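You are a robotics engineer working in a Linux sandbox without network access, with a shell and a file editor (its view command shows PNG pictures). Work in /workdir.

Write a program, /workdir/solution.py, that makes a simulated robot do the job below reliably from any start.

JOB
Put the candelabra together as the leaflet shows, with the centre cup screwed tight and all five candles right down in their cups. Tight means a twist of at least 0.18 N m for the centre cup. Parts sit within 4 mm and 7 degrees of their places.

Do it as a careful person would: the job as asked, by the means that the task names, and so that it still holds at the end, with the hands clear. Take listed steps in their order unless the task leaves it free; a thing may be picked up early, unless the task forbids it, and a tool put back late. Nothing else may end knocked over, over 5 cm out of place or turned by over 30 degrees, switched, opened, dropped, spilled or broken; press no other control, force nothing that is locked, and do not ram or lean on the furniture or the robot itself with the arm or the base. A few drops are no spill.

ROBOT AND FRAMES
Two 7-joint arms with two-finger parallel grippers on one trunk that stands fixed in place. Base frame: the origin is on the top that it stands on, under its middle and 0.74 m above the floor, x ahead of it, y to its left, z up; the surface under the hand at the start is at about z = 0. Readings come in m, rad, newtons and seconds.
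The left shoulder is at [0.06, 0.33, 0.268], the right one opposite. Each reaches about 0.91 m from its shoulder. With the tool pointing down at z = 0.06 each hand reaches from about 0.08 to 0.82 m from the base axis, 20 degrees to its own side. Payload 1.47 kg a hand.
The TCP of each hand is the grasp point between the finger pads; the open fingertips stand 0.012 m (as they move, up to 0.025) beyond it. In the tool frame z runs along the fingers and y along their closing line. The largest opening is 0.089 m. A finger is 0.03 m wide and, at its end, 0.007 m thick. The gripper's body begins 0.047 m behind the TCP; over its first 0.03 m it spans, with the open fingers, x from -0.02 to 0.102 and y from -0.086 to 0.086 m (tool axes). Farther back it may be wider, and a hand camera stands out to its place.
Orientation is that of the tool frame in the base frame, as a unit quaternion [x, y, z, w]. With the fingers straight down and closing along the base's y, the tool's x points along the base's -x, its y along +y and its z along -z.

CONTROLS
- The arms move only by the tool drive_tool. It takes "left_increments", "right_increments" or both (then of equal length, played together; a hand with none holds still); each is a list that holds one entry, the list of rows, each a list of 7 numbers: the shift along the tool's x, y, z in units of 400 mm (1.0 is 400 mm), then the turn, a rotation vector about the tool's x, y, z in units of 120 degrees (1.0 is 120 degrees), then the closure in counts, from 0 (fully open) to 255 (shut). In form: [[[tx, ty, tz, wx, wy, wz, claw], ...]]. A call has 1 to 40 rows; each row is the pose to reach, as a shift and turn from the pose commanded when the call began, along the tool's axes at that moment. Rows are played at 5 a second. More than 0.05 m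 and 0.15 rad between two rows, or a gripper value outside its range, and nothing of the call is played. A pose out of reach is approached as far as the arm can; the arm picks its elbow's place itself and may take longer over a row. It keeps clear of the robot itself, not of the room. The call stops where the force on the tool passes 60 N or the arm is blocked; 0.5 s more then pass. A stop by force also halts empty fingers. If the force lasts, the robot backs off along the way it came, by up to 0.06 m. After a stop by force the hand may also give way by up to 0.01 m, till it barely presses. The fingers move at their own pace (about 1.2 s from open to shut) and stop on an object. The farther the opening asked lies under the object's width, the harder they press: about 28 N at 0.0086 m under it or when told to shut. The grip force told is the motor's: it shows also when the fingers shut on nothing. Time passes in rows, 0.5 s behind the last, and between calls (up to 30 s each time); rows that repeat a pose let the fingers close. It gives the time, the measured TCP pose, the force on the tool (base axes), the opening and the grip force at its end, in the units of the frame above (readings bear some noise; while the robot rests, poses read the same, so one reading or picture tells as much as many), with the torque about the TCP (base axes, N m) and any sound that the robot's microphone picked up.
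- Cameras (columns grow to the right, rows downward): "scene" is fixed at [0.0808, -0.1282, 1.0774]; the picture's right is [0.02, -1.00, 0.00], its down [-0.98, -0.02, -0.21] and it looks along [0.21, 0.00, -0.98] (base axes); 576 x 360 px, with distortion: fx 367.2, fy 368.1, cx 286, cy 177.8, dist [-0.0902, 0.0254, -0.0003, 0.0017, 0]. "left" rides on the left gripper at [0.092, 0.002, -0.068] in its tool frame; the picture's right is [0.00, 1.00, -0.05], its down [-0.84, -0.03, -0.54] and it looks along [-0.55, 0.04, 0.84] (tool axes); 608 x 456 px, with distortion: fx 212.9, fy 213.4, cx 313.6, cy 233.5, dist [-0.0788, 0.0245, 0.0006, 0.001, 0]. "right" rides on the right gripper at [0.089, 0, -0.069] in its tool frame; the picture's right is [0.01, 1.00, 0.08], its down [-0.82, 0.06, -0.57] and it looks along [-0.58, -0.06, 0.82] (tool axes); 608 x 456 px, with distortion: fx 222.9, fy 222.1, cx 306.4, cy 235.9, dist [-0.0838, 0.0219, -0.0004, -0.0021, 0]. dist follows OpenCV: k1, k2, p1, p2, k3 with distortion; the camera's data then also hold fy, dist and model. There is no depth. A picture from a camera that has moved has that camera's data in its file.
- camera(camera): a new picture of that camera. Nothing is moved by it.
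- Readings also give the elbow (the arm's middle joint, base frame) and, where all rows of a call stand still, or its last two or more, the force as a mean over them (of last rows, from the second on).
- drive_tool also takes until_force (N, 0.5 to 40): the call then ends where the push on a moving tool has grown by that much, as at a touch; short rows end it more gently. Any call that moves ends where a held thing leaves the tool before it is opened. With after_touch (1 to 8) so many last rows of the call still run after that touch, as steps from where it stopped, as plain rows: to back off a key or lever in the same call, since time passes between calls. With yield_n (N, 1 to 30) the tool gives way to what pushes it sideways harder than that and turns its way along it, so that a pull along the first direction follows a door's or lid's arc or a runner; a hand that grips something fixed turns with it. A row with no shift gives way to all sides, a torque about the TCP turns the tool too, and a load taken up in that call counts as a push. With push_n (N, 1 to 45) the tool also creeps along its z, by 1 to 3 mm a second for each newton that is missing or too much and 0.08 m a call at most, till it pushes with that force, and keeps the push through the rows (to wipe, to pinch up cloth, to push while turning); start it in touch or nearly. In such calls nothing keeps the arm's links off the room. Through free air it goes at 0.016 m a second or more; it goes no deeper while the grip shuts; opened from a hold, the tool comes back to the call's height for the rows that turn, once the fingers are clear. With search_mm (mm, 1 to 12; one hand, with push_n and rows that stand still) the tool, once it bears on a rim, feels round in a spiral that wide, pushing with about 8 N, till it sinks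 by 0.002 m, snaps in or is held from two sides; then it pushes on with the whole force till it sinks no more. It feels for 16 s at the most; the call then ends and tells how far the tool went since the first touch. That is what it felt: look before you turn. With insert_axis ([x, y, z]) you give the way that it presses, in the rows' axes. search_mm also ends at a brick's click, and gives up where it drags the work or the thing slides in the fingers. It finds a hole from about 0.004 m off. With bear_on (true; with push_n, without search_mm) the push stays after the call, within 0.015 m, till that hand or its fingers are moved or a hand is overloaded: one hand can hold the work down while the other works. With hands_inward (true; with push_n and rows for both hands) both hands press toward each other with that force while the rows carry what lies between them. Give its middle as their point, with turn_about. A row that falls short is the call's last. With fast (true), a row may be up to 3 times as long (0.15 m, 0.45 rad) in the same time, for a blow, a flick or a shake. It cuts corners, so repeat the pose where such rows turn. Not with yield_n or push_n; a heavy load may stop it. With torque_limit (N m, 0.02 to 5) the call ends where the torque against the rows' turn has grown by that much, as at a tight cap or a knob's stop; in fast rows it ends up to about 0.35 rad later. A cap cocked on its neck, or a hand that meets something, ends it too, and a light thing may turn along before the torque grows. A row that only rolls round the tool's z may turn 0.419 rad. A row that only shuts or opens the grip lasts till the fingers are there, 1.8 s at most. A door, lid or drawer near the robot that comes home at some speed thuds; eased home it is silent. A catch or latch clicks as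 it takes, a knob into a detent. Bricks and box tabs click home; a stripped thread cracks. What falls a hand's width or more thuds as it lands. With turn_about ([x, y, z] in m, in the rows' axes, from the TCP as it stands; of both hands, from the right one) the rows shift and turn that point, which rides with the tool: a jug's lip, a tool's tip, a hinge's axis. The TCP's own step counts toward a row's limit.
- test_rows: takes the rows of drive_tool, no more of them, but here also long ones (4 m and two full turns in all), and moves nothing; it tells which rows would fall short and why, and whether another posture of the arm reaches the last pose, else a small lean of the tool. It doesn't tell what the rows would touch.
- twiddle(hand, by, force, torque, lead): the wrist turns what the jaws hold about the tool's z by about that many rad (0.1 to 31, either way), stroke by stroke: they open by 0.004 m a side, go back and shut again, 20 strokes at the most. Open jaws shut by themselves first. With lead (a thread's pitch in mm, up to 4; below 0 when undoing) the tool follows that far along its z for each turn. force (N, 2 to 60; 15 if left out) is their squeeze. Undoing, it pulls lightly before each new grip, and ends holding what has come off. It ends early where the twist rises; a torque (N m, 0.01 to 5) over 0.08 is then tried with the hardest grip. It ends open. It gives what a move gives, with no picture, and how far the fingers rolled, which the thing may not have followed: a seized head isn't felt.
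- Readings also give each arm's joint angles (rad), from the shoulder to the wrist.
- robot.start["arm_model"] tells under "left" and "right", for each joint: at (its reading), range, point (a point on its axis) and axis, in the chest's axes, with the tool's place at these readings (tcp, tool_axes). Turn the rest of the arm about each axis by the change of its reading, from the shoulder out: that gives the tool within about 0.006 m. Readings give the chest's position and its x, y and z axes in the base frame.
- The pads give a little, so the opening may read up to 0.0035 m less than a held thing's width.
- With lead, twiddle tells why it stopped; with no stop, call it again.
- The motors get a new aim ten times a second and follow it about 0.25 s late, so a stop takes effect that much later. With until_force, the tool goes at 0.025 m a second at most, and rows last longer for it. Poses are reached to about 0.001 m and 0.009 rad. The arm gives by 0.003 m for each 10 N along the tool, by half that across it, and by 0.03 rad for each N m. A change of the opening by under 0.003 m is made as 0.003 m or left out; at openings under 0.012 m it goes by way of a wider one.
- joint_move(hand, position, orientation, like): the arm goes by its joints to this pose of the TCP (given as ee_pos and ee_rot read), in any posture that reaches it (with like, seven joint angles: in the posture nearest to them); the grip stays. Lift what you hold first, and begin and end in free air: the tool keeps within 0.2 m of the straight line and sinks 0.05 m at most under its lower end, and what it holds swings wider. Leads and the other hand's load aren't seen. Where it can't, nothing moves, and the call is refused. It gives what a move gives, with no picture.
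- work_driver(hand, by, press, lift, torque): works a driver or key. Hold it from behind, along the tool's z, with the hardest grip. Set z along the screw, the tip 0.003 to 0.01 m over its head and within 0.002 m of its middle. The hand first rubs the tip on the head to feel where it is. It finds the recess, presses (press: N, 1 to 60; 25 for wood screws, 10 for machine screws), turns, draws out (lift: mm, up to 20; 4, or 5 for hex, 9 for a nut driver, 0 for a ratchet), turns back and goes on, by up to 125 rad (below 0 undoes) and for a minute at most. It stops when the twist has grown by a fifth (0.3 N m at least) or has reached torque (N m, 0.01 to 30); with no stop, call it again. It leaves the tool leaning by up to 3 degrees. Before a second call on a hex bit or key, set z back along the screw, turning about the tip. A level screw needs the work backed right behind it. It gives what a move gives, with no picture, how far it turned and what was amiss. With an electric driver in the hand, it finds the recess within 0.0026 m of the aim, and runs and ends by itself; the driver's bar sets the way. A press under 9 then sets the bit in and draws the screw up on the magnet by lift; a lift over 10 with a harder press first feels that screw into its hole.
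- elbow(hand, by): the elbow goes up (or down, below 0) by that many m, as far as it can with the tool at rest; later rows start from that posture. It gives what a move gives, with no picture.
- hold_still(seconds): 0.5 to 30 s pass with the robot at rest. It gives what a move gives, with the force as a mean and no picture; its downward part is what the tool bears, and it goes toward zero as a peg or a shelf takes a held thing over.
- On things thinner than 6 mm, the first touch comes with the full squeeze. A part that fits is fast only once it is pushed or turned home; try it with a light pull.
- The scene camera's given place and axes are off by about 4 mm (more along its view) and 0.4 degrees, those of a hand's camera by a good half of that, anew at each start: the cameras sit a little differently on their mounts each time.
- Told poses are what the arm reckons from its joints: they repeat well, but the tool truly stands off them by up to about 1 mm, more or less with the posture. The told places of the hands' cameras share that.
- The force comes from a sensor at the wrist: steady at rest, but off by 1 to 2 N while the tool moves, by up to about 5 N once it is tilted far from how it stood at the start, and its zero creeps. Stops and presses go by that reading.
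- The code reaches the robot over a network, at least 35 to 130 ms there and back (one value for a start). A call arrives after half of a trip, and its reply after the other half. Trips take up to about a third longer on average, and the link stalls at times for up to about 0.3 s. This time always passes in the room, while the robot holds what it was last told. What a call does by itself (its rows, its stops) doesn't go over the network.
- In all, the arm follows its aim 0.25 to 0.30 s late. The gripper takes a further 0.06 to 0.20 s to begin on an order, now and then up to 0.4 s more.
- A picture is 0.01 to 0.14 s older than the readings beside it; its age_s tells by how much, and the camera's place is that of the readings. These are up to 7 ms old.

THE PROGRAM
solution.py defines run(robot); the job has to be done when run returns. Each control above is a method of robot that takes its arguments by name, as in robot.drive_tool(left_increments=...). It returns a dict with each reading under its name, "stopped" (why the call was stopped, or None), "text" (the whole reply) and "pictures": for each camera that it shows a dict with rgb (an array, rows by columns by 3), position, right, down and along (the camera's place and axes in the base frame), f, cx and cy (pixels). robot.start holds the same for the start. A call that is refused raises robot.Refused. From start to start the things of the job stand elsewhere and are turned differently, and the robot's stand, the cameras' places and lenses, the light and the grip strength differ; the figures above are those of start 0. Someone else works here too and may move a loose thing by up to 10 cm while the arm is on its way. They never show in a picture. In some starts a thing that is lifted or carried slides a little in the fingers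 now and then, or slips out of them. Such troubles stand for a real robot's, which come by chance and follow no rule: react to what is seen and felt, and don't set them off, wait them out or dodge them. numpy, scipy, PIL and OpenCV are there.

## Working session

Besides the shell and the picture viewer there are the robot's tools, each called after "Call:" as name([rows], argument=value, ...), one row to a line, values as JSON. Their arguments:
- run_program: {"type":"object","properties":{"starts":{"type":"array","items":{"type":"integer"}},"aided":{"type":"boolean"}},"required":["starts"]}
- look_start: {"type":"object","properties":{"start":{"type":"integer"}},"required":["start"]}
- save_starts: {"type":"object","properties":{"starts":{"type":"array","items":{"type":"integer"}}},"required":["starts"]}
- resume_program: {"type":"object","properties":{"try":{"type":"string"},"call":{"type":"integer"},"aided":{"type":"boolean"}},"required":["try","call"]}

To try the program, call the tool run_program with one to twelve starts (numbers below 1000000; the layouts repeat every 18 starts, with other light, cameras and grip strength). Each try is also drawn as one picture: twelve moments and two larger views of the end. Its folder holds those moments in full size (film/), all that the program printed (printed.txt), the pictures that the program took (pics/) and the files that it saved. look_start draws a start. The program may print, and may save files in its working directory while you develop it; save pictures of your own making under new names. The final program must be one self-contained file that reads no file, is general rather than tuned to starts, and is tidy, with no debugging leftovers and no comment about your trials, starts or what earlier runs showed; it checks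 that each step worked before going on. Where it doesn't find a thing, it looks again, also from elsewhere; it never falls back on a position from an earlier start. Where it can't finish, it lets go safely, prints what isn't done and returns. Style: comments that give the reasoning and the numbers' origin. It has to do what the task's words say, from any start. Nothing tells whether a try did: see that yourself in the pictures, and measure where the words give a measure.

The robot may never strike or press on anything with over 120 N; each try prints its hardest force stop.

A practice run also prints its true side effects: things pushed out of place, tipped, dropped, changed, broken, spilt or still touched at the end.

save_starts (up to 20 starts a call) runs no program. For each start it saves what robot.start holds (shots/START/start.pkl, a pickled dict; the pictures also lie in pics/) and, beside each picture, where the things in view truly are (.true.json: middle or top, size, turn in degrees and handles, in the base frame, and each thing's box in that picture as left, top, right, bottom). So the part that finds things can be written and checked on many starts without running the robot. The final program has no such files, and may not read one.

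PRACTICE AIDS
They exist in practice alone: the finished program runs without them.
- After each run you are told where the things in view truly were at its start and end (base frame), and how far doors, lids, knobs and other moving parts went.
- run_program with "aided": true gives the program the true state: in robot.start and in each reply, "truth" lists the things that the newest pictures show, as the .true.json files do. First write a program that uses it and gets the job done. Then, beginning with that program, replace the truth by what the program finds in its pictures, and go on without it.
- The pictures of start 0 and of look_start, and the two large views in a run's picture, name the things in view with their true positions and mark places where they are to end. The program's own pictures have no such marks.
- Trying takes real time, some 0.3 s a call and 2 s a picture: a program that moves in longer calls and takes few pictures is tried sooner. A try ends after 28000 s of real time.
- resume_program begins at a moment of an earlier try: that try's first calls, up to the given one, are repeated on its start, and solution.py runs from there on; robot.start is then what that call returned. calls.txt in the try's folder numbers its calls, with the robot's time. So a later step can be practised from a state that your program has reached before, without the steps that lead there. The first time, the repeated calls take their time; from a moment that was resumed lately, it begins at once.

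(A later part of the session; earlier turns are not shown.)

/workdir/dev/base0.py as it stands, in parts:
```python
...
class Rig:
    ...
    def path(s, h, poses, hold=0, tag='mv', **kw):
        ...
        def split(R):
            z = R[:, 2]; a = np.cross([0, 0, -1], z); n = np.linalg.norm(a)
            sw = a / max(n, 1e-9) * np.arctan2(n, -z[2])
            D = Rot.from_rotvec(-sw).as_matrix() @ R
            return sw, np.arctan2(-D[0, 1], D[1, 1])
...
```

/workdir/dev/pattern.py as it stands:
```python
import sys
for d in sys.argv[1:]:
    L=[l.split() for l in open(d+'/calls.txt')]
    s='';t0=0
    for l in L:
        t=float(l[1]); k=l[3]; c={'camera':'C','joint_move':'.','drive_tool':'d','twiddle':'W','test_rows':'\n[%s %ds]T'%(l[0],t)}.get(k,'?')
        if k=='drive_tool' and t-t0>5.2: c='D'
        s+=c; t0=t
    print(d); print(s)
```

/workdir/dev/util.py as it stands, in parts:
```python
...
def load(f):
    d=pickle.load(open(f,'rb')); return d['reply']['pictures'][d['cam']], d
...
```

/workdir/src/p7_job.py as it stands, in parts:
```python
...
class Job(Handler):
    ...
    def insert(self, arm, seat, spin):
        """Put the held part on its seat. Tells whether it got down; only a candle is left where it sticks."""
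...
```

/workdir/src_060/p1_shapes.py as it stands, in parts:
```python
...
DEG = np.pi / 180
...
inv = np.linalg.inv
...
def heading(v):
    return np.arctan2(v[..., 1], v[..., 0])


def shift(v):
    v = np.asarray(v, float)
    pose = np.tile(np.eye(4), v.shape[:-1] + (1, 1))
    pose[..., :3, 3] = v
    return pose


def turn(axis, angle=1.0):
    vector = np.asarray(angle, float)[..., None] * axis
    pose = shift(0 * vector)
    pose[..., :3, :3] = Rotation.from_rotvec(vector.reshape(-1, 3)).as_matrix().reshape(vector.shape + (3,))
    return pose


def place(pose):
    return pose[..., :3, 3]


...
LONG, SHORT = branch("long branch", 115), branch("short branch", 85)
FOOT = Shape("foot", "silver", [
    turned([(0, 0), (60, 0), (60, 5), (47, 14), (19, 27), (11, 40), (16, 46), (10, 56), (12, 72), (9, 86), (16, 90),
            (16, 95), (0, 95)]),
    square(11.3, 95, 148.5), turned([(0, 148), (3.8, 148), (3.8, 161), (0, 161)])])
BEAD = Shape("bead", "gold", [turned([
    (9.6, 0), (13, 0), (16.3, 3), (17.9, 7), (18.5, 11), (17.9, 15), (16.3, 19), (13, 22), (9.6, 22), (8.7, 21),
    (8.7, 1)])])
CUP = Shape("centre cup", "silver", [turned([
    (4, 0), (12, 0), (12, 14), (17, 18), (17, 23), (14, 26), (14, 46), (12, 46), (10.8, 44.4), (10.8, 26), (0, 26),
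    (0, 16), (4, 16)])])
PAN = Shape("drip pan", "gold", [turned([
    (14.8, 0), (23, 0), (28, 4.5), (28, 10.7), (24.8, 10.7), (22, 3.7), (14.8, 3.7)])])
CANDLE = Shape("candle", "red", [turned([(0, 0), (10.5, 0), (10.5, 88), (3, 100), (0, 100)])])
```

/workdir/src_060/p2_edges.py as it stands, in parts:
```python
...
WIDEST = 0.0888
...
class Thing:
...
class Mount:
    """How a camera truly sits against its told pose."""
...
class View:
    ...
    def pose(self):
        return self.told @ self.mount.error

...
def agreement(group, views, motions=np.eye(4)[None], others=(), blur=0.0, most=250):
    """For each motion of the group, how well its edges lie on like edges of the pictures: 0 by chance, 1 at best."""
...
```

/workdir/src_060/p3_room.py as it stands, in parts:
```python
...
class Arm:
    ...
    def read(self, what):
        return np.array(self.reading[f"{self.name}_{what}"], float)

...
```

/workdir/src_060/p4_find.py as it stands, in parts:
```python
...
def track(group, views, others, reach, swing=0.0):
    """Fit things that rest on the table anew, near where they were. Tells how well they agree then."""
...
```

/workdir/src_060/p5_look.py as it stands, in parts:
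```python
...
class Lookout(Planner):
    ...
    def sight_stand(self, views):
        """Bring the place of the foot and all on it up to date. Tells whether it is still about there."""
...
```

```bash
cd /workdir && cat src/p2_edges.py; cat dev/log.py; cat dev/resume.py
```

```text
# ---------------------------------------------------------------------------
# The hand, as boxes in the tool frame
# ---------------------------------------------------------------------------

WIDEST = 0.0888


def fingertip(opening):
    """How far the fingertips stand beyond the TCP: they swing on 55 mm links."""
    return np.sqrt(0.055 ** 2 - (opening / 2 - 0.009) ** 2) - 0.0297


def hand_boxes(opening):
    """Low and high corners; the first six boxes are the fingers."""
    half, tip = opening / 2, fingertip(opening)
    finger = np.array([[(-0.016, half, tip - 0.036), (0.016, half + 0.012, tip)],
                       [(-0.016, half - 0.003, tip - 0.05), (0.016, half + 0.024, tip - 0.036)],
                       [(-0.016, half - 0.003, -0.09), (0.016, half + 0.04, tip - 0.05)]])
    body = [[(-0.029, -0.052, -0.15), (0.029, 0.052, -0.047)],
            [(-0.04, -0.045, -0.29), (0.04, 0.045, -0.14)],  # wrist
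            [(0.07, -0.016, -0.1), (0.112, 0.016, -0.06)],  # camera
            [(0.03, -0.006, -0.13), (0.08, 0.006, -0.085)],  # its bracket
            [(-0.055, -0.016, -0.12), (-0.03, 0.016, -0.084)]]  # the box on the hand's back
    return np.concatenate([finger, np.sort(finger * (1, -1, 1), axis=1), body])


# ---------------------------------------------------------------------------
# Pictures, and fitting the shapes to their edges. Polished metal takes any
# colour from its surroundings, so places are measured by edges alone.
# ---------------------------------------------------------------------------

class Thing:
    def __init__(self, shape, pose):
        self.shape, self.pose = shape, pose

    @property
    def middle(self):
        return carry(self.pose, self.shape.middle)

    @property
    def cloud(self):
        return carry(self.pose, self.shape.cloud)


class Mount:
    """How a camera truly sits against its told pose."""

    def __init__(self):
        self.error = np.eye(4)


def sample(image, pixels):
    count = pixels.size // 2
    sheet = np.resize(pixels.astype(np.float32), (count // 512 + 1, 512, 2))  # OpenCV takes at most 32767 rows
    values = cv2.remap(image, sheet, None, cv2.INTER_LINEAR).reshape(sheet.size // 2, -1)
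    return values[:count].reshape(pixels.shape[:-1] + image.shape[2:])


class View:
    def __init__(self, picture, mount, tool=None, opening=WIDEST):
        self.rgb = np.ascontiguousarray(picture["rgb"], np.uint8)
        self.mount, self.tool, self.opening = mount, tool, opening
        self.told = shift(picture["position"])
        axes = np.transpose([picture["right"], picture["down"], picture["along"]])
        self.told[:3, :3] = Rotation.from_matrix(axes).as_matrix()
        self.focal = np.array([picture["f"], picture.get("fy", picture["f"])])
        self.centre = np.array([picture["cx"], picture["cy"]])
        self.dist = np.array(picture.get("dist", np.zeros(5)), float)
        self.size = np.array(self.rgb.shape[1::-1])
        self.focus, self.scope = np.zeros(3), np.inf
        self.load = None  # the thing that the hand held when it took the picture

    def near(self, point, reach):
        """The same picture, in which only the edges near a point count."""
        view = copy.copy(self)
        view.focus, view.scope = point, reach
        return view

    def carried(self, tool):
        """The same picture as if taken with the hand at that pose, which holds true for what is in the hand."""
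        view = copy.copy(self)
        view.tool, view.told = tool, tool @ inv(self.tool) @ self.told
        return view

    @property
    def pose(self):
        return self.told @ self.mount.error

    @property
    def eye(self):
        return place(self.pose)

    def project(self, points):
        return self.pixels(carry(inv(self.pose), points))

    def pixels(self, local):
        x, y = np.moveaxis(local[..., :2] / local[..., 2:].clip(1e-3, None), -1, 0)
        k1, k2, p1, p2, k3 = self.dist
        # Beyond the picture's corner the lens formula would fold back.
        rr = np.minimum(x * x + y * y, 1.5 * ((self.centre / self.focal) ** 2).sum())
        bulge = 1 + rr * (k1 + rr * (k2 + rr * k3)) + 2 * (p1 * y + p2 * x).clip(-0.1, 0.1)
        return np.stack([x * bulge + p2 * rr, y * bulge + p1 * rr], -1) * self.focal + self.centre

    def slopes(self, points):
        """Pixels that each point moves for a metre along x, y and z."""
        return (self.project(points[:, None] + 1e-5 * np.eye(3)) - self.project(points)[:, None]) / 1e-5

    def frames(self, pixels, margin=4):
        return ((pixels > margin) & (pixels < self.size - 1 - margin)).all(-1)

    def shows(self, points):
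        """Which points are in a hand's picture and not behind its fingers."""
        boxes, back = hand_boxes(self.opening)[:7, :, None], inv(self.tool)
        enter, leave = cross_box(carry(back, points), carry(back, self.eye), boxes[:, 0] - MM, boxes[:, 1] + MM)
        return self.frames(self.project(points)) & (enter >= leave).all(0)

    def outline(self, group, others=()):
        """Points and tangents of those edges of a group of things that this camera can see."""
        found = []
        for thing in group:
            shape = thing.shape
            sight = unit(carry(inv(thing.pose), self.eye) - shape.points)[:, None]
            facing = (shape.normals * sight).sum(-1)
            # Silver shows a line, too, where what it mirrors changes from the cloth to the room.
            rising = (2 * facing[..., None] * shape.normals - sight) @ thing.pose[2, :3] > -0.15
            tone = (facing > 0) * (1 + rising * (shape.colour == "silver"))
            shown = (tone[:, 0] != tone[:, 1]) | (shape.crease & (tone[:, 0] > 0))
            # Sight lines start a cell off the surface, else the part would hide its own edges.
            proud = shape.points[shown] + 1.2 * MM * unit(shape.normals[shown].sum(1))
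            found.append((carry(thing.pose, shape.points[shown]), shape.tangents[shown] @ thing.pose[:3, :3].T,
                          carry(thing.pose, proud)))
        points, tangents, proud = map(np.concatenate, zip(*found))
        seen = self.shows(points) & (norm(points - self.focus) < self.scope)
        for thing in {*group, *others, self.load} - {None}:
            back = inv(thing.pose)
            seen[seen] = ~thing.shape.blocks(carry(back, proud[seen]), carry(back, self.eye))
        return points[seen], tangents[seen]

    def across(self, points, tangents):
        """Unit normals of edges in the picture."""
        return unit((self.slopes(points) * tangents[..., None]).sum(1))[:, ::-1] * (1, -1)

    @cached_property
    def grain(self):
        """Per pixel the doubled angle of the edge there as a vector: of length 1 on a clear edge, 0 on cloth."""
        image = cv2.GaussianBlur(np.log(self.rgb.astype(np.float32) + 25), (0, 0), 0.7)
        gx, gy = (cv2.Sobel(image, -1, *order, scale=1 / 8) for order in ((1, 0), (0, 1)))
        power = (gx * gx + gy * gy).sum(2)
        noise = 8 * np.median(power) + 2e-4
        return np.dstack([(gx * gx - gy * gy).sum(2), 2 * (gx * gy).sum(2)]) / (power + noise)[..., None]

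    @cached_property
    def tints(self):
        """Per pixel the logs of red over green, of green over blue, and of green."""
        red, green, blue = np.moveaxis(np.log(cv2.GaussianBlur(self.rgb.astype(np.float32), (0, 0), 1.2) + 4), 2, 0)
        return np.dstack([red - green, green - blue, green])

    @cached_property
    def cloth(self):
        """Where the picture shows bare cloth: wide, smooth, and green against the rest of this picture."""
        redness, yellowness, brightness = np.moveaxis(self.tints, 2, 0)
        smooth = norm(cv2.GaussianBlur(self.grain, (0, 0), 1)) < 0.3
        greenest = np.percentile(redness[smooth], 10)
        sure = smooth & (redness < greenest + 0.05)
        # Sheen greys the cloth, hence the loose bound; a greenish wall is brighter or yellower.
        like = (smooth & (redness < greenest / 2 + 0.1) & (brightness < np.median(brightness[sure]) + 0.6)
                & (yellowness < np.median(yellowness[sure]) + 0.2))
        patches = ndimage.label(ndimage.binary_opening(like, np.ones((3, 3))))[0]
        return (np.bincount(patches.ravel())[patches] > like.size / 100) & (patches > 0)

    def find_edges(self, pixels, normals, reach):
        """The likeliest edge within reach pixels along each normal, and its weight."""
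        steps = span(reach + 1.5, 0.5)
        along = normals[:, None, ::-1] * (1, -1)
        image = cv2.GaussianBlur(self.rgb.astype(np.float32), (0, 0), 0.6)
        probes = pixels[:, None] + steps[:, None] * normals[:, None]
        line = sum(sample(image, probes + side * along) for side in (-1, 0, 1)) / 3
        rise = norm(line[:, 2:] - line[:, :-2])
        before, here, after = rise[:, :-2], rise[:, 1:-1], rise[:, 2:]
        offsets = steps[2:-2] + 0.25 * (before - after) / np.minimum(before - 2 * here + after, -1e-6)
        contrast = here / (norm(line[:, 2:-2]) + 40)
        strength = (here >= before) * (here >= after) * contrast ** 2 / (contrast ** 2 + 0.05 ** 2)
        best = np.arange(len(pixels)), (strength * contrast ** 0.3 * np.exp(-(offsets / reach) ** 2)).argmax(1)
        return pixels + offsets[best].clip(-reach - 1, reach + 1)[:, None] * normals, strength[best]


def agreement(group, views, motions=np.eye(4)[None], others=(), blur=0.0, most=250):
    """For each motion of the group, how well its edges lie on like edges of the pictures: 0 by chance, 1 at best."""
    total, count = np.zeros(len(motions)), np.zeros(len(motions))
    for view in views:
        points, tangents = view.outline(group, others)
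        stride = len(points) // most + 1
        points, tangents = points[::stride], tangents[::stride]
        if len(points) < 10:
            continue
        moved = carry(motions, points)
        pixels = view.project(moved)
        tx, ty = np.moveaxis(unit(view.project(carry(motions, points + 1e-4 * tangents)) - pixels), -1, 0)
        grain = sample(cv2.GaussianBlur(view.grain, (0, 0), blur) if blur else view.grain, pixels)
        total += (grain[..., 0] * (ty * ty - tx * tx) - grain[..., 1] * 2 * tx * ty).sum(1)
        count += len(points)
    return total / np.maximum(count, 30)


def refine(group, views, slack, others=(), frame=None, mount=None, reaches=(4, 2.5, 1.5, 1.5)):
    """Move a group rigidly onto the pictures' edges by robust least squares.

    slack is how far it may be off: three shifts and three turns in the given frame (by default upright,
    at its middle). With a mount, that camera's error is solved for as well.
    """
    frame = shift(group[0].middle) if frame is None else frame
    slack = np.r_[slack, np.array([3 * MM] * 3 + [0.3 * DEG] * 3) * bool(mount)] + 1e-9
    moved = np.zeros(12)
    for reach in reaches:
        rows, gaps, weights = [], [], []
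        for view in views:
            points, tangents = view.outline(group, others)
            if len(points) == 0:
                continue
            pixels, normals = view.project(points), view.across(points, tangents)
            edges, weight = view.find_edges(pixels, normals, reach)
            pull = (view.slopes(points) * normals[:, None]).sum(-1)
            twists = [np.hstack([pull @ f[:3, :3], np.cross(points - place(f), pull) @ f[:3, :3]])
                      for f in (frame, view.pose)]
            rows.append(np.hstack([twists[0], -twists[1] * (view.mount is mount)]) * slack)
            gaps.append(((edges - pixels) * normals).sum(1))
            weights.append(weight)
        if not rows:
            return
        rows, gaps, weights = map(np.concatenate, (rows, gaps, weights))
        step = np.zeros(12)
        for scale in (0.8, 0.5, 0.35, 0.35):
            weighted = rows.T * weights / (1 + ((gaps - rows @ step) / (scale * reach)) ** 2)
            step = np.linalg.solve(weighted @ rows + np.eye(12), weighted @ gaps - moved)
        moved += step
        step = step * slack
        motion = frame @ shift(step[:3]) @ turn(step[3:6]) @ inv(frame)
        frame = shift(carry(motion, place(frame)) - place(frame)) @ frame
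        for thing in group:
            thing.pose = motion @ thing.pose
        if mount:
            mount.error = mount.error @ shift(step[6:9]) @ turn(step[9:])


# ======================= development logging (not part of the final program) =======================
import pickle as _pk, time as _time
np.set_printoptions(suppress=True, precision=2, linewidth=220)
_LOG = {'views': [], 'calls': 0}
def _save():
    _pk.dump(_LOG, open('log.pkl', 'wb'))
_look = Arm.look
def _look2(self):
    r = self.robot.camera(camera=self.name); p = r['pictures'][self.name]; _LOG['calls'] += 1
    v = View(p, self.mount, self.pose, self.opening); v.index = len(_LOG['views']); v.truth = r.get('truth')
    job = _LOG_JOB[0] if _LOG_JOB else None
    _LOG['views'].append(dict(cam=self.name, pic={k: x for k, x in p.items() if k != 'rgb'}, tool=self.pose, opening=self.opening, mount=self.mount.error.copy(),
        truth=r.get('truth'), call=_LOG['calls'], level=job.table.level if job else 0, things=[(t.shape.name, t.pose.copy(), t is self.held) for t in job.things] if job else []))
    print(f'  [{_LOG["calls"]}] look {v.index} {self.name}')
    return v
_LOG_JOB = []
Arm.look = _look2
def lean_and_yaw(pose):
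    axis = np.cross(-Z, pose[:3, 2])
    lean = unit(axis) * np.arctan2(norm(axis), -pose[2, 2])
    return lean, heading((turn(-lean) @ pose @ DOWN)[:3, 0])
_note = Arm.note
def _note2(self, reading, aim=None):
    _LOG['calls'] += 1
    r = _note(self, reading, aim)
    import sys
    names = []; f = sys._getframe(1)
    while f and len(names) < 3:
        if not f.f_code.co_name.startswith('_') and f.f_code.co_name not in ('drive', 'swing', 'order', 'run', '<module>'): names.append(f.f_code.co_name)
        f = f.f_back
    lean, yaw = lean_and_yaw(self.pose)
    extra = {k: v for k, v in reading.items() if not k.startswith(('left', 'right', 'chest', 'head', 'stopped in')) and k not in ('text', 'pictures', 'truth', 'time', 'stopped')}
    print(f'    [{_LOG["calls"]}]', '<'.join(names), self.name[0], (place(self.pose) * 1000).round(1), 'e', ((place(self.pose) - place(self.aim)) * 1000).round(1), 'yaw %.1f lean %.1f' % (yaw / DEG, norm(lean) / DEG), 'F', self.read('ft_force'), 'M', self.read('moment'), 'op %.1f' % (self.opening * 1000),
          'q', self.read('joint angles').round(1), 't', reading['time'], ('STOP ' + r[:70]) if r else '', extra or '')
    return r
Arm.note = _note2
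_reaches = Arm.reaches
def _reaches2(self, poses):
    r = _reaches(self, poses); _LOG['calls'] += 1
    if not r or norm(place(poses[3]) - place(poses[0])) > 0: print(f'    [{_LOG["calls"]}] REACHES', r, place(poses[3]) - place(poses[0]))
    return r
Arm.reaches = _reaches2
import io as _io, zlib as _zlib
class _P(_pk.Pickler):
    def persistent_id(self, o):
        if isinstance(o, Shape): return ('shape', o.name)
        if isinstance(o, type) and globals().get(o.__name__) is o and o.__module__ == Shape.__module__: return ('class', o.__name__)
        if isinstance(o, View): return ('none',)
        if _LOG_JOB and o is _LOG_JOB[0].robot: return ('robot',)
def _snap(tag, extra=None):
    if not _LOG_JOB: return
    f = _io.BytesIO(); _P(f).dump((_LOG_JOB[0], extra)); S = _LOG.setdefault('snaps', [])
    S.append((tag, _LOG['calls'], _zlib.compress(f.getvalue(), 1))); return len(S) - 1
_tinit = Trouble.__init__
def _tinit2(self, *a):
    import sys
    loc = {k: v for k, v in sys._getframe(1).f_locals.items() if isinstance(v, (Arm, Thing, Seat)) or isinstance(v, np.ndarray) and v.size <= 16}
    print('  TROUBLE', *a, '[snap %s]' % _snap(a[0] if a else '', loc)); _tinit(self, *a)
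Trouble.__init__ = _tinit2
_pinit = Planner.__init__
def _pinit2(self, robot):
    _pinit(self, robot); _LOG_JOB[:] = [self]; _LOG['start'] = {k: v for k, v in robot.start.items() if k != 'pictures'}
Planner.__init__ = _pinit2
_NAMES = {'bead': 'spacer bead', 'candle': 'red candle', 'foot': 'candelabra foot'}
def _err(t):
    for e in _LOG['views'][::-1][:12]:
        c = [x for x in e['truth'] or [] if x['name'] == _NAMES.get(t.shape.name, t.shape.name)]
        if c:
            x = min(c, key=lambda x: norm(t.middle - x['centre']))
            if norm(t.middle - x['centre']) > 0.03 and len(c) < KIT.get(t.shape, 1): continue
            s = 'err %s' % ((t.middle - x['centre']) * 1000).round(1)
            if t.shape in (LONG, SHORT, FOOT): s += ' yaw %.1f' % (wrap(heading(t.pose[:3, 0]) - x['yaw'] * DEG, np.pi / 2) / DEG)
            return s + ' tilt %.1f/%d' % (np.arccos(min(1, t.pose[2, 2])) / DEG, x['tilt'])
    return 'at %s tilt %.1f yaw %.1f' % ((t.middle * 1000).round(1), np.arccos(min(1, t.pose[2, 2])) / DEG, heading(t.pose[:3, 0]) / DEG)
def _wrap(owner, name, after, before=None):
    f = owner[name] if isinstance(owner, dict) else getattr(owner, name)
    def g(*a, **k):
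        b = before(*a, **k) if before else None
        t = _time.process_time(); r = f(*a, **k)
        s = after(r, b, *a, **k)
        if s: print('*', name, s, '(%.1fs)' % (_time.process_time() - t))
        return r
    g.__code__ = g.__code__.replace(co_name='_g')
    owner.__setitem__(name, g) if isinstance(owner, dict) else setattr(owner, name, g)
import sys as _sys
_wrap(globals(), 'track', lambda r, b, g, *a, **k: None if _sys._getframe(2).f_code.co_name in ('identify', 'prop_up', 'has_strayed') else '%s %.2f %s' % (g[0].shape.name, r, _err(g[0])))
_wrap(globals(), 'candidates', lambda r, b, s, *a: '%s %s' % (s.name, [round(float(x[0]), 2) for x in r[:KIT.get(s, 1) + 3]]))
_wrap(Job, 'identify', lambda r, b, j, t: '%s %.2f %s' % (t.shape.name, r, _err(t)))
_wrap(Job, 'find', lambda r, b, *a, **k: '; '.join(t.shape.name + ' ' + _err(t) for t in r))
_wrap(Job, 'has_strayed', lambda r, b, j, t, v: r and t.shape.name + ' ' + _err(t))
_wrap(Job, 'calibrate', lambda r, b, j: ' '.join('%s %s %s' % (arm.name, place(arm.mount.error) * 1000, rotvec(arm.mount.error) / DEG) for arm in j.arms) + ' level %.1f foot %s' % (j.table.level * 1000, _err(j.foot)))
_wrap(Job, 'nudge', lambda r, b, j, t: '%s from %s to %s' % (t.shape.name, b, t.middle), lambda j, t: t.middle)
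_wrap(Job, 'rehearse', lambda r, b, j: str([round(float(x[0]), 2) for x in r]) + " reach " + str([round(float(x[1]), 2) for x in r]))
_wrap(Job, 'plan', lambda r, b, j, seat, *a, **k: r.arm and '#%s %s %s slant %.0f cost %.2f from %s/%.0f to %s/%.0f %s' % ([s.part for s in j.seats].index(seat.part), seat.part.shape.name, r.arm.name, np.arctan2(r.grasp.tool[2, 0], -r.grasp.tool[2, 2]) / DEG, r.cost, place(r.start), np.arccos(r.start[2, 2].clip(-1, 1)) / DEG, place(r.goal), np.arccos(r.goal[2, 2].clip(-1, 1)) / DEG, r.kind))
_wrap(Job, 'gauge', lambda r, b, j, seat, views: '%s rise %s agree %.2f %s' % (seat.part.shape.name, r and round(r * 1000, 1), agreement([seat.part], views, others=j.things)[0], _err(seat.part)))
_wrap(Job, 'sight_held', lambda r, b, j, arm, v: '%s agree %.2f moved %s %s %s' % (arm.held.shape.name, agreement([Thing(arm.held.shape, v[-1].tool @ arm.grip)], v[-1:])[0], ((carry(arm.grip, arm.held.shape.middle) - carry(b, arm.held.shape.middle)) * 1000).round(1), (rotvec(arm.grip @ inv(b)) / DEG).round(1), _err(Thing(arm.held.shape, v[-1].tool @ arm.grip))), lambda j, arm, v: arm.grip.copy())
_wrap(Job, 'lower', lambda r, b, j, arm, seat, home: '%s %s calls %d off(tool) %s' % (arm.held.shape.name, r, _LOG['calls'] - b, (place(inv(home) @ arm.pose) * 1000).round(1)), lambda *a: _LOG['calls'])
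_wrap(Job, 'sight_post', lambda r, b, j, v: _err(j.foot))
for _n in ('advance', 'set_aside', 'tighten', 'recover'): _wrap(Job, _n, lambda *a: None, lambda j, seat, n=_n: print('* ====', n, seat.part.shape.name, 'after call', _LOG['calls'], '[snap %s]' % _snap(n, seat)))
_run = run
def run(robot):
    t = _time.process_time()
    try: _run(robot)
    finally:
        _save(); print(' ' * 3000); print('cpu', round(_time.process_time() - t), 'calls', _LOG['calls'], 'views', len(_LOG['views']))
# usage: resume.py RUN SNAP  -> solution.py that carries on from that snapshot
import sys,pickle,base64,subprocess
subprocess.run('/workdir/dev/build.sh')
L=pickle.load(open(sys.argv[1]+'/log.pkl','rb')); tag,call,blob=L['snaps'][int(sys.argv[2])]
open('/workdir/solution.py','a').write(f'''
import base64 as _b64
_BLOB = {base64.b64encode(blob)!r}
def _jinit(self, robot):
    SH = {{s.name: s for s in (FOOT, *KIT)}}
    class U(_pk.Unpickler):
        def persistent_load(s, p): return {{'shape':lambda:SH[p[1]],'class':lambda:globals()[p[1]],'none':lambda:None,'robot':lambda:robot}}[p[0]]()
    job, extra = U(_io.BytesIO(_zlib.decompress(_b64.b64decode(_BLOB)))).load()
    self.__dict__.update(job.__dict__); _LOG_JOB[:] = [self]; _LOG['calls'] = {call}
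Job.__init__ = _jinit
Job.prepare = lambda self: None
''' + (open(sys.argv[3]).read() if len(sys.argv)>3 else ''))
print('resume at call',call,tag)
```

```bash
cd /workdir && cat src/p4_find.py; cat runs/062_start3016/pics/622_left.json; grep -n "def press" -A22 src/p3_room.py
```

```text
# ---------------------------------------------------------------------------
# Finding the parts
# ---------------------------------------------------------------------------

UPRIGHT, LYING, INVERTED = np.eye(4), turn(X, np.pi / 2), turn(X, np.pi)
# How each part can rest, and the turn about the vertical after which it looks the same from afar (0: round).
TOPPLED = [(turn(X, roll * DEG), 2 * np.pi) for roll in (77.5, 101.5)]  # a branch rocks over its sockets' flanges
FELLED = [(LYING @ turn(X, prop), 2 * np.pi) for prop in (0, 0.3, -0.3)]  # a candle may have one end on its block
RESTS = {FOOT: [(UPRIGHT, 0)],
         LONG: [(UPRIGHT, np.pi), (INVERTED, np.pi), *TOPPLED],
         SHORT: [(UPRIGHT, np.pi), (INVERTED, np.pi), *TOPPLED],
         CANDLE: [(UPRIGHT, 0), *FELLED],
         PAN: [(UPRIGHT, 0), (INVERTED, 0)],
         CUP: [(UPRIGHT, 0), (INVERTED, 0), (LYING, 2 * np.pi)],
         BEAD: [(UPRIGHT, 0), (LYING, np.pi)]}


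def rested(shape, poses, level):
    """The poses raised or lowered till the part's lowest point is at that level."""
    return shift((level - carry(poses, shape.points)[..., 2].min(-1))[..., None] * Z) @ poses


def may_be(colour, tints):
    """Which tints may be of that colour. The ranges overlap, since hues and light vary."""
    # Redness is about 0.65 for wax and 0.05 for metal; yellowness about 0.75 for brass and 0.3 for silver.
    redness, yellowness = tints[..., 0] - 0.4 * tints[..., 1], tints[..., 1]
    return {"red": redness > 0.32, "gold": (redness < 0.45) & (yellowness > 0.42),
            "silver": (redness < 0.3) & (yellowness < 0.65)}[colour]


def has_its_colour(thing, views):
    spots = np.concatenate([sample(np.dstack([view.tints, view.cloth]), view.project(thing.cloud)) for view in views])
    return spots[:, 3].mean() < 0.7 and may_be(thing.shape.colour, np.median(spots[spots[:, 3] < 0.8], 0))


class Plan:
    """The table from above: where do the pictures agree that something stands, and where something red?"""

    CELL = 0.003

    def __init__(self, table, views, known):
        self.table = table
        xs, ys = 0.38 + span(0.48, self.CELL), span(0.85, self.CELL)
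        self.cells = lattice(xs, ys, [table.level]).reshape(len(xs), len(ys), 3)
        within = table.inset(self.cells) > 0.02  # the foot of a wall is no part
        for shoulder in table.shoulders:
            within &= norm((self.cells - shoulder)[..., :2]) > table.BASE
        for thing in known:  # left out, so that a part right beside one still stands out
            low = thing.cloud[thing.cloud[:, 2] < table.level + 0.045]
            near = norm((self.cells - thing.middle)[..., :2]) < thing.shape.radius + 0.01
            within[near] &= cKDTree(low[:, :2]).query(self.cells[near][:, :2])[0] > 5 * MM
        # One slice cuts all that lies on the table, two more cut standing candles.
        points = self.cells[within] + np.array([0.01, 0.035, 0.09])[:, None, None] * Z
        votes = np.zeros(points.shape)
        for view in views:
            pixels = view.project(points)
            steep = unit(view.eye - points)[..., 2] > 0.5  # cloth is hard to tell at a low angle
            framed = view.frames(pixels) & steep
            column, row = pixels[framed].round().astype(int).T
            votes[framed] += np.c_[np.ones(len(row)), view.cloth[row, column], may_be("red", view.tints[row, column])]
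        bare, red = np.moveaxis(votes[..., 1:] / (votes[..., :1] + 0.1), -1, 0)
        seen = votes[..., 0] > 0
        solid = seen * (1 - 2.5 * bare).clip(0, None)
        layers = np.zeros((4, len(xs), len(ys)), np.float32)
        layers[:, within] = seen[0], solid[0], (solid * red)[0], (solid * red)[1:].min(0)
        self.seen, self.solid, self.red_low, self.red_high = layers

    def proposals(self, shape, rest, period, count):
        """The poses at which the part's footprint stands out most from its surroundings, with that contrast."""
        yaws = np.arange(0, period or 1e-3, 0.008 / shape.radius)
        poses = rested(shape, turn(Z, yaws) @ rest @ shift(-shape.middle), 0)
        half = int(shape.radius / self.CELL) + 8
        # Shadows and blur widen what isn't cloth by about two cells.
        layer, halo = (self.solid, 2.3) if shape is not CANDLE else (self.red_low if period else self.red_high, 1)
        scores = []
        for points in carry(poses, shape.points):
            outside = np.ones((2 * half + 1,) * 2, bool)
            outside[tuple((points[:, :2].T / self.CELL).round().astype(int) + half)] = False
            inner = ndimage.binary_fill_holes(ndimage.distance_transform_edt(outside) <= halo)
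            ring = ndimage.binary_dilation(inner, iterations=3) & ~inner
            filled, beset, seen = (cv2.filter2D(image, -1, mask / mask.sum())
                                   for image, mask in ((layer, inner), (layer, ring), (self.seen, ring)))
            scores.append(filled - beset / (seen + 0.05))
        best = ndimage.gaussian_filter(np.max(scores, 0), 1)
        peaks = (best == ndimage.maximum_filter(best, 9)) & (best > 0.1)
        order = np.argsort(-best[peaks])[:count]
        return zip(shift(self.cells[peaks][order]) @ poses[np.argmax(scores, 0)[peaks][order]], best[peaks][order])


def fineness(view, point):
    """Pixels to a metre at that point."""
    return view.focal[0] / norm(point - view.eye)


def clearest(thing, views, count):
    """The views that show the thing whole and largest."""
    def merit(view):
        return (view.shows(thing.cloud).mean() - 0.5) * fineness(view, thing.middle) * unit(view.eye - thing.middle)[2]

    merits = np.array([merit(view) for view in views])
    return [views[i] for i in np.argsort(-merits)[:count] if merits[i] > 0]


def seek(group, views, reach, swing=0.0, others=()):
    """Shift the group along the table and turn it about the vertical to where it agrees best, coarse to fine."""
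    pixel = 1 / max(fineness(view, group[0].middle) for view in views)
    radius = max(thing.shape.radius for thing in group)
    while reach > 1.5 * pixel:
        step = max(reach / 8, pixel)
        x, y, yaw = lattice(span(reach, step), span(reach, step), span(swing, 2 * step / radius)).T
        motions = shift(np.c_[x, y, 0 * x]) @ about(group[0].middle, turn(Z, yaw))
        best = motions[agreement(group, views, motions, others, blur=0.5 * step / pixel, most=150).argmax()]
        for thing in group:
            thing.pose = best @ thing.pose
        reach, swing = 1.4 * step, min(swing, 3 * step / radius)


def track(group, views, others, reach, swing=0.0):
    """Fit things that rest on the table anew, near where they were. Tells how well they agree then."""
    if group[0].shape is CANDLE:  # its lower end may be hidden in the block
        views = [view.near(carry(group[0].pose, 0.1 * Z), 0.075) for view in views]
    seek(group, views, reach, swing, others)
    refine(group, views, [2 * MM, 2 * MM, 0, 0, 0, min(swing, 3 * DEG)], others, reaches=(2.5, 1.5))
    return agreement(group, views, others=others)[0]


def prop_up(thing, views, others):
    """Fit a thing that may lean on another, by ever smaller random steps. Tells how well it agrees then."""
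    shape, chance = thing.shape, np.random.default_rng(0)
    levers = np.sqrt(shape.radius ** 2 - (shape.high - shape.middle) ** 2)
    for reach in np.array([9, 7, 5, 3, 2]) * MM:
        steps = reach * chance.normal(size=(1500, 6)) * np.linspace(0, 1, 1500)[:, None] ** 0.2
        poses = shift(steps[:, :3] * (0.5, 0.5, 1)) @ thing.pose @ about(shape.middle, turn(steps[:, 3:] / levers))
        blur = 0.3 * reach * fineness(views[0], thing.middle)
        thing.pose = poses[agreement([thing], views, poses @ inv(thing.pose), others, blur, most=150).argmax()]
    refine([thing], views, np.r_[[MM] * 3, MM / levers], others,
           frame=thing.pose @ shift(shape.middle), reaches=(2.5, 1.5))
    return track([thing], views, others, 0)


def hugs(thing, others):
    """Whether a thing lies so close to another that it may be no more than that one's edges."""
    tree = cKDTree(thing.cloud)
    return any(norm((other.middle - thing.middle)[:2]) < 0.015 or (tree.query(other.cloud)[0] < 3 * MM).sum() > 12
               for other in others if other is not thing)


def pierces(thing, others):
    """Whether a thing reaches into another, by more than the few points that may where they touch."""
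    def sunk(a, b):
        return b.shape.contains(carry(inv(b.pose), a.cloud)).sum()

    return any(sunk(thing, other) + sunk(other, thing) > 12 for other in others)


def candidates(shape, plan, views, others):
    """Things of this shape that the pictures may show, with their agreement, the likeliest first."""
    found = []
    for rest, period in RESTS[shape]:
        for pose, contrast in plan.proposals(shape, rest, period, 4 if shape.radius > 0.08 else 20):
            thing = Thing(shape, pose)
            shown = clearest(thing, views, 4)
            if shown and has_its_colour(thing, shown):
                seek([thing], shown, 0.012, 0.016 / shape.radius if period else 0)
                # From afar a pan looks the same either way up; upright is the likelier.
                score = agreement([thing], shown)[0] - 0.15 * (rest is INVERTED)
                # Where the map shows something tall, it is more likely a tin; among candles, a corner of their block.
                on_block = any(t.shape is CANDLE and norm((t.middle - thing.middle)[:2]) < 0.035 for t in others)
                doubt = plan.table.height_at(thing.middle) / 2 + 0.3 * hugs(thing, others) + 0.1 * on_block
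                found.append((score + 0.3 * contrast - doubt, score, thing))
    return [(score, thing) for _, score, thing in sorted(found, key=lambda entry: -entry[0])]
{"position": [0.5189, 0.1897, 0.3948], "right": [-0.0818, -0.9966, -0.0072], "down": [-0.8407, 0.0651, 0.5376], "along": [-0.5353, 0.05, -0.8432], "f": 258.7, "cx": 300.6, "cy": 232.4, "fy": 258.2, "dist": [-0.1164, 0.0312, 0.0003, 0.0008, 0], "model": "radial", "age_s": 0.038}240:    def press(self, force, seconds, wring=0.0, **options):
241-        """Push the load down along its axis, following whatever gives way. Turn it by wring and back, in 0.8 s each."""
242-        rolls = turn(Z, wring * np.sin(np.arange(1, round(5 * seconds) + 1) * np.pi / 8) ** 2)
243-        load = self.grip if self.held else DOWN
244-        self.drive(self.aim @ load @ rolls @ inv(load), push_n=force, insert_axis=(-load[:3, 2]).tolist(), **options)
245-        self.aim = self.pose
246-
247-    def tug(self):
248-        """Pull at the load, by hardly more than the arm gives. Tells how much the hand bore."""
249-        start = self.aim
250-        self.move(shift(4 * MM * Z) @ start)
251-        borne = -self.read("ft_force")[2]
252-        self.move(start)
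253-        return borne
254-
255-    def swing(self, goal, angles):
256-        stop = self.order(self.robot.joint_move, goal, hand=self.name, position=place(goal).tolist(),
257-                          orientation=Rotation.from_matrix(goal[:3, :3]).as_quat().tolist(), like=angles.tolist())
258-        if stop:
259-            raise Trouble(f"the {self.name} arm did not get there: {stop}")
260-
261-    def open_to(self, opening):
262-        self.claw = int(np.clip(255 * (1 - opening / WIDEST), 0, 255))
```

```bash
cd /workdir && python3 dev/pattern.py runs/062_start3025; ls dev; nproc
```

```text
runs/062_start3025
CC..C.C.C.C.C.C..C..C.C.C.C.C.C.C.C.C..C.C..C...C.C..C..C.C..C.C.C.dDd....C.C.C.C..C..C....C.CD.Cd..dC.C.C.C.C..C..C.C.C....C....C.CD....Cdd
[141 331s]Td...Cdddd.dC.C..C...C.C...C..CD..Cdd
[178 415s]Td...CddddD....Cdd
[196 456s]Td...CddddD....Cdd
[214 494s]Td...CddddD....Cdd
[232 538s]Td......Cddddd..Cdd
[251 576s]Td...C.C.ddDddCd...Cdd
[273 620s]Td..C.C.DddCd..Cdd
[291 652s]Td....C.C.DddddCd....Cdd
[315 698s]Td..C.C.dddWWddCd.dd....dddddddddddddd...dC.Cd.dd..dddddddddddddddddddddCD......Cdd
[398 958s]Td.Cddddd.....Cdd
[415 992s]Td...C..C.DddCD.....Cdd
[438 1033s]Td..C.C.DddCd..Cdd
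[456 1066s]Td..C.C.DddCd....Cdd
[476 1104s]Td..C.C.DddCD..Cdd
[494 1138s]Td....C.C.dDDdddCD....Cdd
[519 1192s]Td.C.C.dDDdddCd.....Cdd
[542 1243s]Td.C.C.dDDdddCd..Cdd
[562 1287s]Td.C.C.dDDdddCd...Cdd
[583 1331s]Td...C.C.dDDddddC.dC....dC....C..
base0.py
brief.sh
build.sh
build_inject.sh
cal1.py
cal2.py
centre.py
centre2.py
centre3.py
ctx.sh
cupyaw.py
drift.py
edit.py
final_048.py
final_052.py
final_059.py
final_062.py
first_touch.py
fix5.npy
gauge.pkl
gauge_data.py
gauge_eval.py
gauge_rep.py
grasps.sh
held.pkl
held_data.py
held_eval.py
held_eval2.py
inject.py
leaf.py
lib.py
log.py
lowers.py
mc.py
pattern.py
pics.py
pr.sh
resume.py
show.sh
slips.py
smoke.py
smoke2.py
span.sh
t_brace.py
t_brace2.py
t_cocked.py
t_held.py
t_panside.py
t_rad.py
test_find.py
test_id.py
test_rank.py
test_seats.py
test_seats2.py
tight.py
troubles.sh
util.py
x_break.py
x_invert.py
x_ledge.py
x_one.py
x_recover.py
x_tight.py
2
```

Call:
save_starts(starts=[3016])

```text
shots/3016: start.pkl, pics/000_scene.true.json, pics/000_right.true.json, pics/000_left.true.json
```

```bash
cd /workdir && for n in 602 604 619 622; do python3 -c "
import json,numpy as np
j=json.load(open('runs/062_start3016/pics/${n}_left.json')); print($n,j['position'],np.degrees(np.arctan2(j['right'][1],j['right'][0])))"; done; cat dev/edit.py; cat dev/x_recover.py; cat dev/lowers.py; cat dev/troubles.sh
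```

```text
602 [0.4435, 0.2511, 0.3897] -75.55798190421993
604 [0.4627, 0.1932, 0.3899] -75.71082735446642
619 [0.4596, 0.1866, 0.375] -99.60268349291334
622 [0.5189, 0.1897, 0.3948] -94.692265870768
import sys
def sub(f,a,b,n=1):
    s=open('/workdir/src/'+f).read() if '/' not in f else open(f).read()
    assert s.count(a)==n,(f,a[:60],s.count(a))
    open('/workdir/src/'+f if '/' not in f else f,'w').write(s.replace(a,b))
def between(f,a,b,new):
    p='/workdir/src/'+f; s=open(p).read(); i=s.index(a); j=s.index(b,i) if b else len(s)
    open(p,'w').write(s[:i]+new+s[j:])
def _prepare(self):
    self.recover(next(s for s in self.seats if s.part not in self.built))
Job.prepare = _prepare
import re,sys
for d in sys.argv[2:]:
    print('==',d); seq=[]
    for l in open(d+'/printed.txt'):
        m=re.match(r'\s+\[\d+\] (\S*)<lower\S* . \[(.*?)\].* F \[(.*?)\]',l)
        if m: seq.append(('s' if 'went since' in l else m[1][0],[float(x) for x in m[2].split()],float(m[3].split()[2])))
        if l.startswith('* lower'):
            show=sys.argv[1] in l
            if show: print('  ',l.split()[2][:5],' '.join('%s%.1f/%.0fN'%(k,p[2]-seq[-1][1][2],f) for k,p,f in seq),l[l.index('off'):].split(' (')[0].replace('(tool)',''),end=' ')
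            seq=[]
        elif l.startswith('* gauge') and 'show' in dir() and show: print(' '.join(l.split()[2:])[:64]); show=False
#!/bin/bash
for d in "$@"; do echo "== $d: $(grep -E 'TROUBLE|Stopped|Not done|put together|Error' $d/printed.txt | sed -e 's/ \[snap.*//; s/ *TROUBLE //; s/the //g; s/: it found.*//; s/centre //; s/drip //; s/ branch//' | sort | uniq -c | sed 's/^ *//' | tr '\n' ';') | $(grep -E '^\* (plan.*(carry|drag)|nudge)' $d/printed.txt | awk '{print $2,$4,$(NF-1)}' | tr '\n' ',' | sed 's/plan //g')"; done
```

```bash
cd /workdir && cp -r src src_062 2>/dev/null; ls -d src_06* dev/src_06* 2>/dev/null; cat > dev/t_stand.py <<'E'
import sys,json,pickle,cv2,time
sys.path.insert(0,'/workdir')
import glob
exec(''.join(open(f).read() for f in sorted(glob.glob('/workdir/src/p[1-7]*.py'))))
np.set_printoptions(suppress=True,precision=3)
S=pickle.load(open('shots/3016/start.pkl','rb'))
def tool0(n):
    T=shift(S[n+'_ee_pos']); T[:3,:3]=Rotation.from_quat(S[n+'_ee_rot']).as_matrix(); return T
M={n:Mount() for n in ('left','right')}
C={n:inv(tool0(n))@View(S['pictures'][n],M[n]).told for n in M}
def load(i,op=WIDEST):
    f,=glob.glob('runs/062_start3016/pics/%03d_*.png'%i); n=f.split('_')[-1][:-4]
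    p=json.load(open(f[:-4]+'.json')); p['rgb']=cv2.imread(f)[...,::-1]
    v=View(p,M[n],None,op); v.tool=v.told@inv(C[n]); return v
def build(x,y,yaw,level=-0.0035):
    foot=Thing(FOOT,shift([x,y,level])@turn(Z,yaw*DEG)); B=[foot]
    for s,z,a in ((LONG,.095,0),(BEAD,.111,0),(SHORT,.133,np.pi/2),(CUP,.149,0)): B.append(Thing(s,foot.pose@shift(z*Z)@turn(Z,a)))
    for s,z in ((PAN,.0178),(CANDLE,.022)):
        for b,x in ((1,-.115),(1,.115),(3,-.085),(3,.085)): B.append(Thing(s,B[b].pose@shift([x,0,z])))
    j=Job.__new__(Job); j.built=B; j.things=list(B); j.foot=foot; return j
if __name__=='__main__':
    for ids,op in (((602,604),.02),((619,),.04),((622,625),WIDEST),((627,629,633,635),WIDEST)):
        V=[load(i,op) for i in ids]; j=build(.368,.193,-23); t=time.time()
        s=track(j.built,V,j.things,0.012,np.pi/2); print(ids,round(s,2),place(j.foot.pose),heading(j.foot.pose[:3,0])/DEG,j.sight_stand(V),agreement(j.built,V),place(j.foot.pose),heading(j.foot.pose[:3,0])/DEG,time.time()-t)
E
python3 dev/t_stand.py; cat dev/cupyaw.py; python3 dev/cupyaw.py runs/060_* runs/061_* 2>&1 | cut -c1-220
```

```text
src_060
src_062
(602, 604) 0.61 [ 0.37   0.189 -0.004] -33.65123704856843 True [0.619] [ 0.37   0.189 -0.004] -33.65260655075746 5.802668571472168
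(619,) 0.55 [ 0.368  0.189 -0.004] -88.66631028210759 True [0.624] [ 0.367  0.189 -0.004] -88.70289634455874 2.704850673675537
(622, 625) 0.55 [ 0.368  0.19  -0.004] -88.30826583406638 True [0.58] [ 0.368  0.189 -0.004] -88.33009417444023 5.482015132904053
(627, 629, 633, 635) 0.56 [ 0.368  0.19  -0.004] -88.47072853575662 True [0.562] [ 0.368  0.189 -0.004] -88.53335167491177 10.310876607894897
import pickle,sys
for d in sys.argv[1:]:
    L=pickle.load(open(d+'/log.pkl','rb')); out=[]
    for e in L['views']:
        tr={t['name']:t for t in e['truth'] or []}
        if 'centre cup' in tr and 'candelabra foot' in tr and tr['centre cup']['centre'][2]>0.14:
            c,f=tr['centre cup'],tr['candelabra foot']; s=((c['yaw']-f['yaw'])%360,f['yaw'],[round(x*1000) for x in f['centre'][:2]])
            if not out or out[-1][1]!=s: out.append((e['call'],s))
    print(d,out[:12])
runs/060_start2028 [(211, (316.0, -70.0, [406, 147])), (222, (314.0, -70.0, [406, 147])), (248, (288.0, -70.0, [406, 147])), (405, (288.0, -74.0, [406, 150])), (427, (288.0, -70.0, [403, 148]))]
runs/060_start2029 [(219, (280.0, -166.0, [404, 167])), (231, (280.0, -179.0, [405, 167])), (282, (236.0, -179.0, [405, 167])), (438, (236.0, -178.0, [408, 166])), (458, (235.0, -177.0, [408, 166])), (483, (236.0, -178.0
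runs/060_start2030 [(239, (158.0, -70.0, [367, -259])), (250, (159.0, -70.0, [367, -259])), (276, (136.0, -70.0, [367, -259])), (290, (135.0, -69.0, [367, -258])), (408, (136.0, -69.0, [367, -258]))]
runs/060_start2031 [(166, (115.0, -121.0, [376, 104])), (177, (113.0, -121.0, [376, 104])), (203, (80.0, -121.0, [377, 103])), (245, (80.0, -121.0, [377, 104])), (305, (80.0, -121.0, [377, 103])), (372, (80.0, -119.0, [3
runs/060_start2032 [(205, (226.0, -36.0, [341, -157])), (217, (224.0, -36.0, [341, -157])), (243, (195.0, -36.0, [341, -157])), (330, (196.0, -37.0, [341, -157])), (375, (195.0, -36.0, [341, -157])), (415, (196.0, -39.0,
runs/060_start2033 [(220, (353.0, -85.0, [445, 130])), (231, (346.0, -85.0, [445, 130])), (261, (325.0, -85.0, [445, 130]))]
runs/060_start2034 [(305, (333.0, -91.0, [370, -183])), (316, (330.0, -91.0, [370, -183])), (341, (304.0, -91.0, [370, -183])), (489, (305.0, -94.0, [372, -181])), (544, (304.0, -94.0, [371, -181])), (567, (304.0, -96.0,
runs/060_start2035 [(310, (197.0, -84.0, [321, 108])), (323, (196.0, -84.0, [321, 107])), (345, (172.0, -84.0, [320, 109])), (475, (172.0, -83.0, [319, 109])), (496, (173.0, -83.0, [319, 109])), (516, (173.0, -84.0, [320
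runs/060_start2037 [(281, (233.0, -151.0, [334, -261])), (292, (233.0, -152.0, [333, -261])), (320, (201.0, -152.0, [333, -261])), (441, (200.0, -152.0, [333, -261])), (544, (201.0, -154.0, [333, -260])), (569, (201.0, -
runs/060_start2040 [(392, (46.0, -105.0, [393, 87])), (394, (47.0, -105.0, [393, 87])), (428, (21.0, -105.0, [393, 87]))]
runs/060_start2041 [(394, (109.0, -162.0, [298, 183])), (405, (105.0, -161.0, [298, 183])), (428, (82.0, -161.0, [298, 183])), (562, (83.0, -162.0, [298, 183])), (584, (82.0, -162.0, [298, 182])), (610, (83.0, -162.0, [2
runs/060_start2044 [(188, (92.0, -113.0, [368, 195])), (200, (93.0, -113.0, [367, 195])), (226, (67.0, -113.0, [367, 195])), (354, (67.0, -114.0, [368, 195])), (422, (67.0, -115.0, [368, 195])), (466, (68.0, -115.0, [368
runs/061_start2036 [(211, (294.0, -166.0, [410, 166])), (223, (293.0, -167.0, [410, 166])), (251, (264.0, -167.0, [410, 166])), (274, (263.0, -166.0, [410, 166])), (351, (264.0, -167.0, [409, 164])), (374, (264.0, -166.0
runs/061_start2038 [(165, (349.0, -97.0, [437, 132])), (167, (350.0, -97.0, [437, 132])), (176, (348.0, -97.0, [437, 131])), (200, (324.0, -97.0, [438, 131])), (322, (324.0, -99.0, [436, 133]))]
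runs/061_start2039 [(201, (337.0, -91.0, [325, 71])), (239, (314.0, -91.0, [325, 71])), (261, (313.0, -91.0, [325, 71])), (347, (314.0, -92.0, [327, 71])), (367, (314.0, -91.0, [327, 71])), (393, (313.0, -90.0, [327, 70]
runs/061_start2042 [(254, (135.0, -135.0, [387, -155])), (265, (145.0, -135.0, [387, -155])), (288, (121.0, -135.0, [387, -155])), (492, (122.0, -137.0, [387, -154])), (514, (122.0, -136.0, [386, -154])), (541, (122.0, -
runs/061_start2043 [(223, (58.0, -119.0, [353, 121])), (234, (53.0, -119.0, [353, 121])), (258, (26.0, -119.0, [353, 121])), (363, (27.0, -120.0, [353, 121])), (384, (27.0, -119.0, [352, 121])), (406, (26.0, -119.0, [352
runs/061_start2045 [(154, (300.0, -100.0, [336, 97])), (166, (301.0, -100.0, [336, 97])), (193, (271.0, -100.0, [337, 97])), (322, (271.0, -101.0, [338, 98])), (359, (272.0, -102.0, [338, 98])), (381, (272.0, -102.0, [33
runs/061_start2046 [(183, (338.0, -70.0, [406, 147])), (222, (312.0, -70.0, [406, 147])), (374, (313.0, -71.0, [406, 147])), (395, (313.0, -71.0, [406, 148])), (416, (312.0, -71.0, [406, 148])), (437, (312.0, -71.0, [407
runs/061_start2048 [(251, (179.0, -68.0, [370, -258])), (262, (179.0, -68.0, [369, -258])), (287, (153.0, -68.0, [369, -258])), (422, (152.0, -67.0, [369, -258])), (460, (153.0, -67.0, [369, -258]))]
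runs/061_start2050 [(225, (181.0, -35.0, [340, -154])), (238, (178.0, -38.0, [340, -153])), (271, (135.0, -38.0, [340, -153])), (381, (135.0, -40.0, [338, -151])), (423, (135.0, -40.0, [337, -151])), (473, (135.0, -46.0,
runs/061_start2053 [(264, (229.0, -84.0, [321, 107])), (266, (230.0, -84.0, [321, 107])), (275, (226.0, -84.0, [321, 107])), (297, (207.0, -84.0, [321, 108])), (405, (206.0, -84.0, [321, 108])), (425, (207.0, -84.0, [321
runs/061_start2055 [(460, (148.0, -150.0, [334, -261])), (471, (147.0, -150.0, [334, -261])), (498, (118.0, -150.0, [334, -261])), (668, (117.0, -150.0, [335, -260])), (708, (118.0, -150.0, [335, -260])), (732, (117.0, -
runs/061_start2059 [(362, (19.0, -162.0, [298, 182])), (364, (16.0, -162.0, [298, 182])), (373, (13.0, -162.0, [298, 182])), (395, (353.0, -162.0, [298, 182]))]
```

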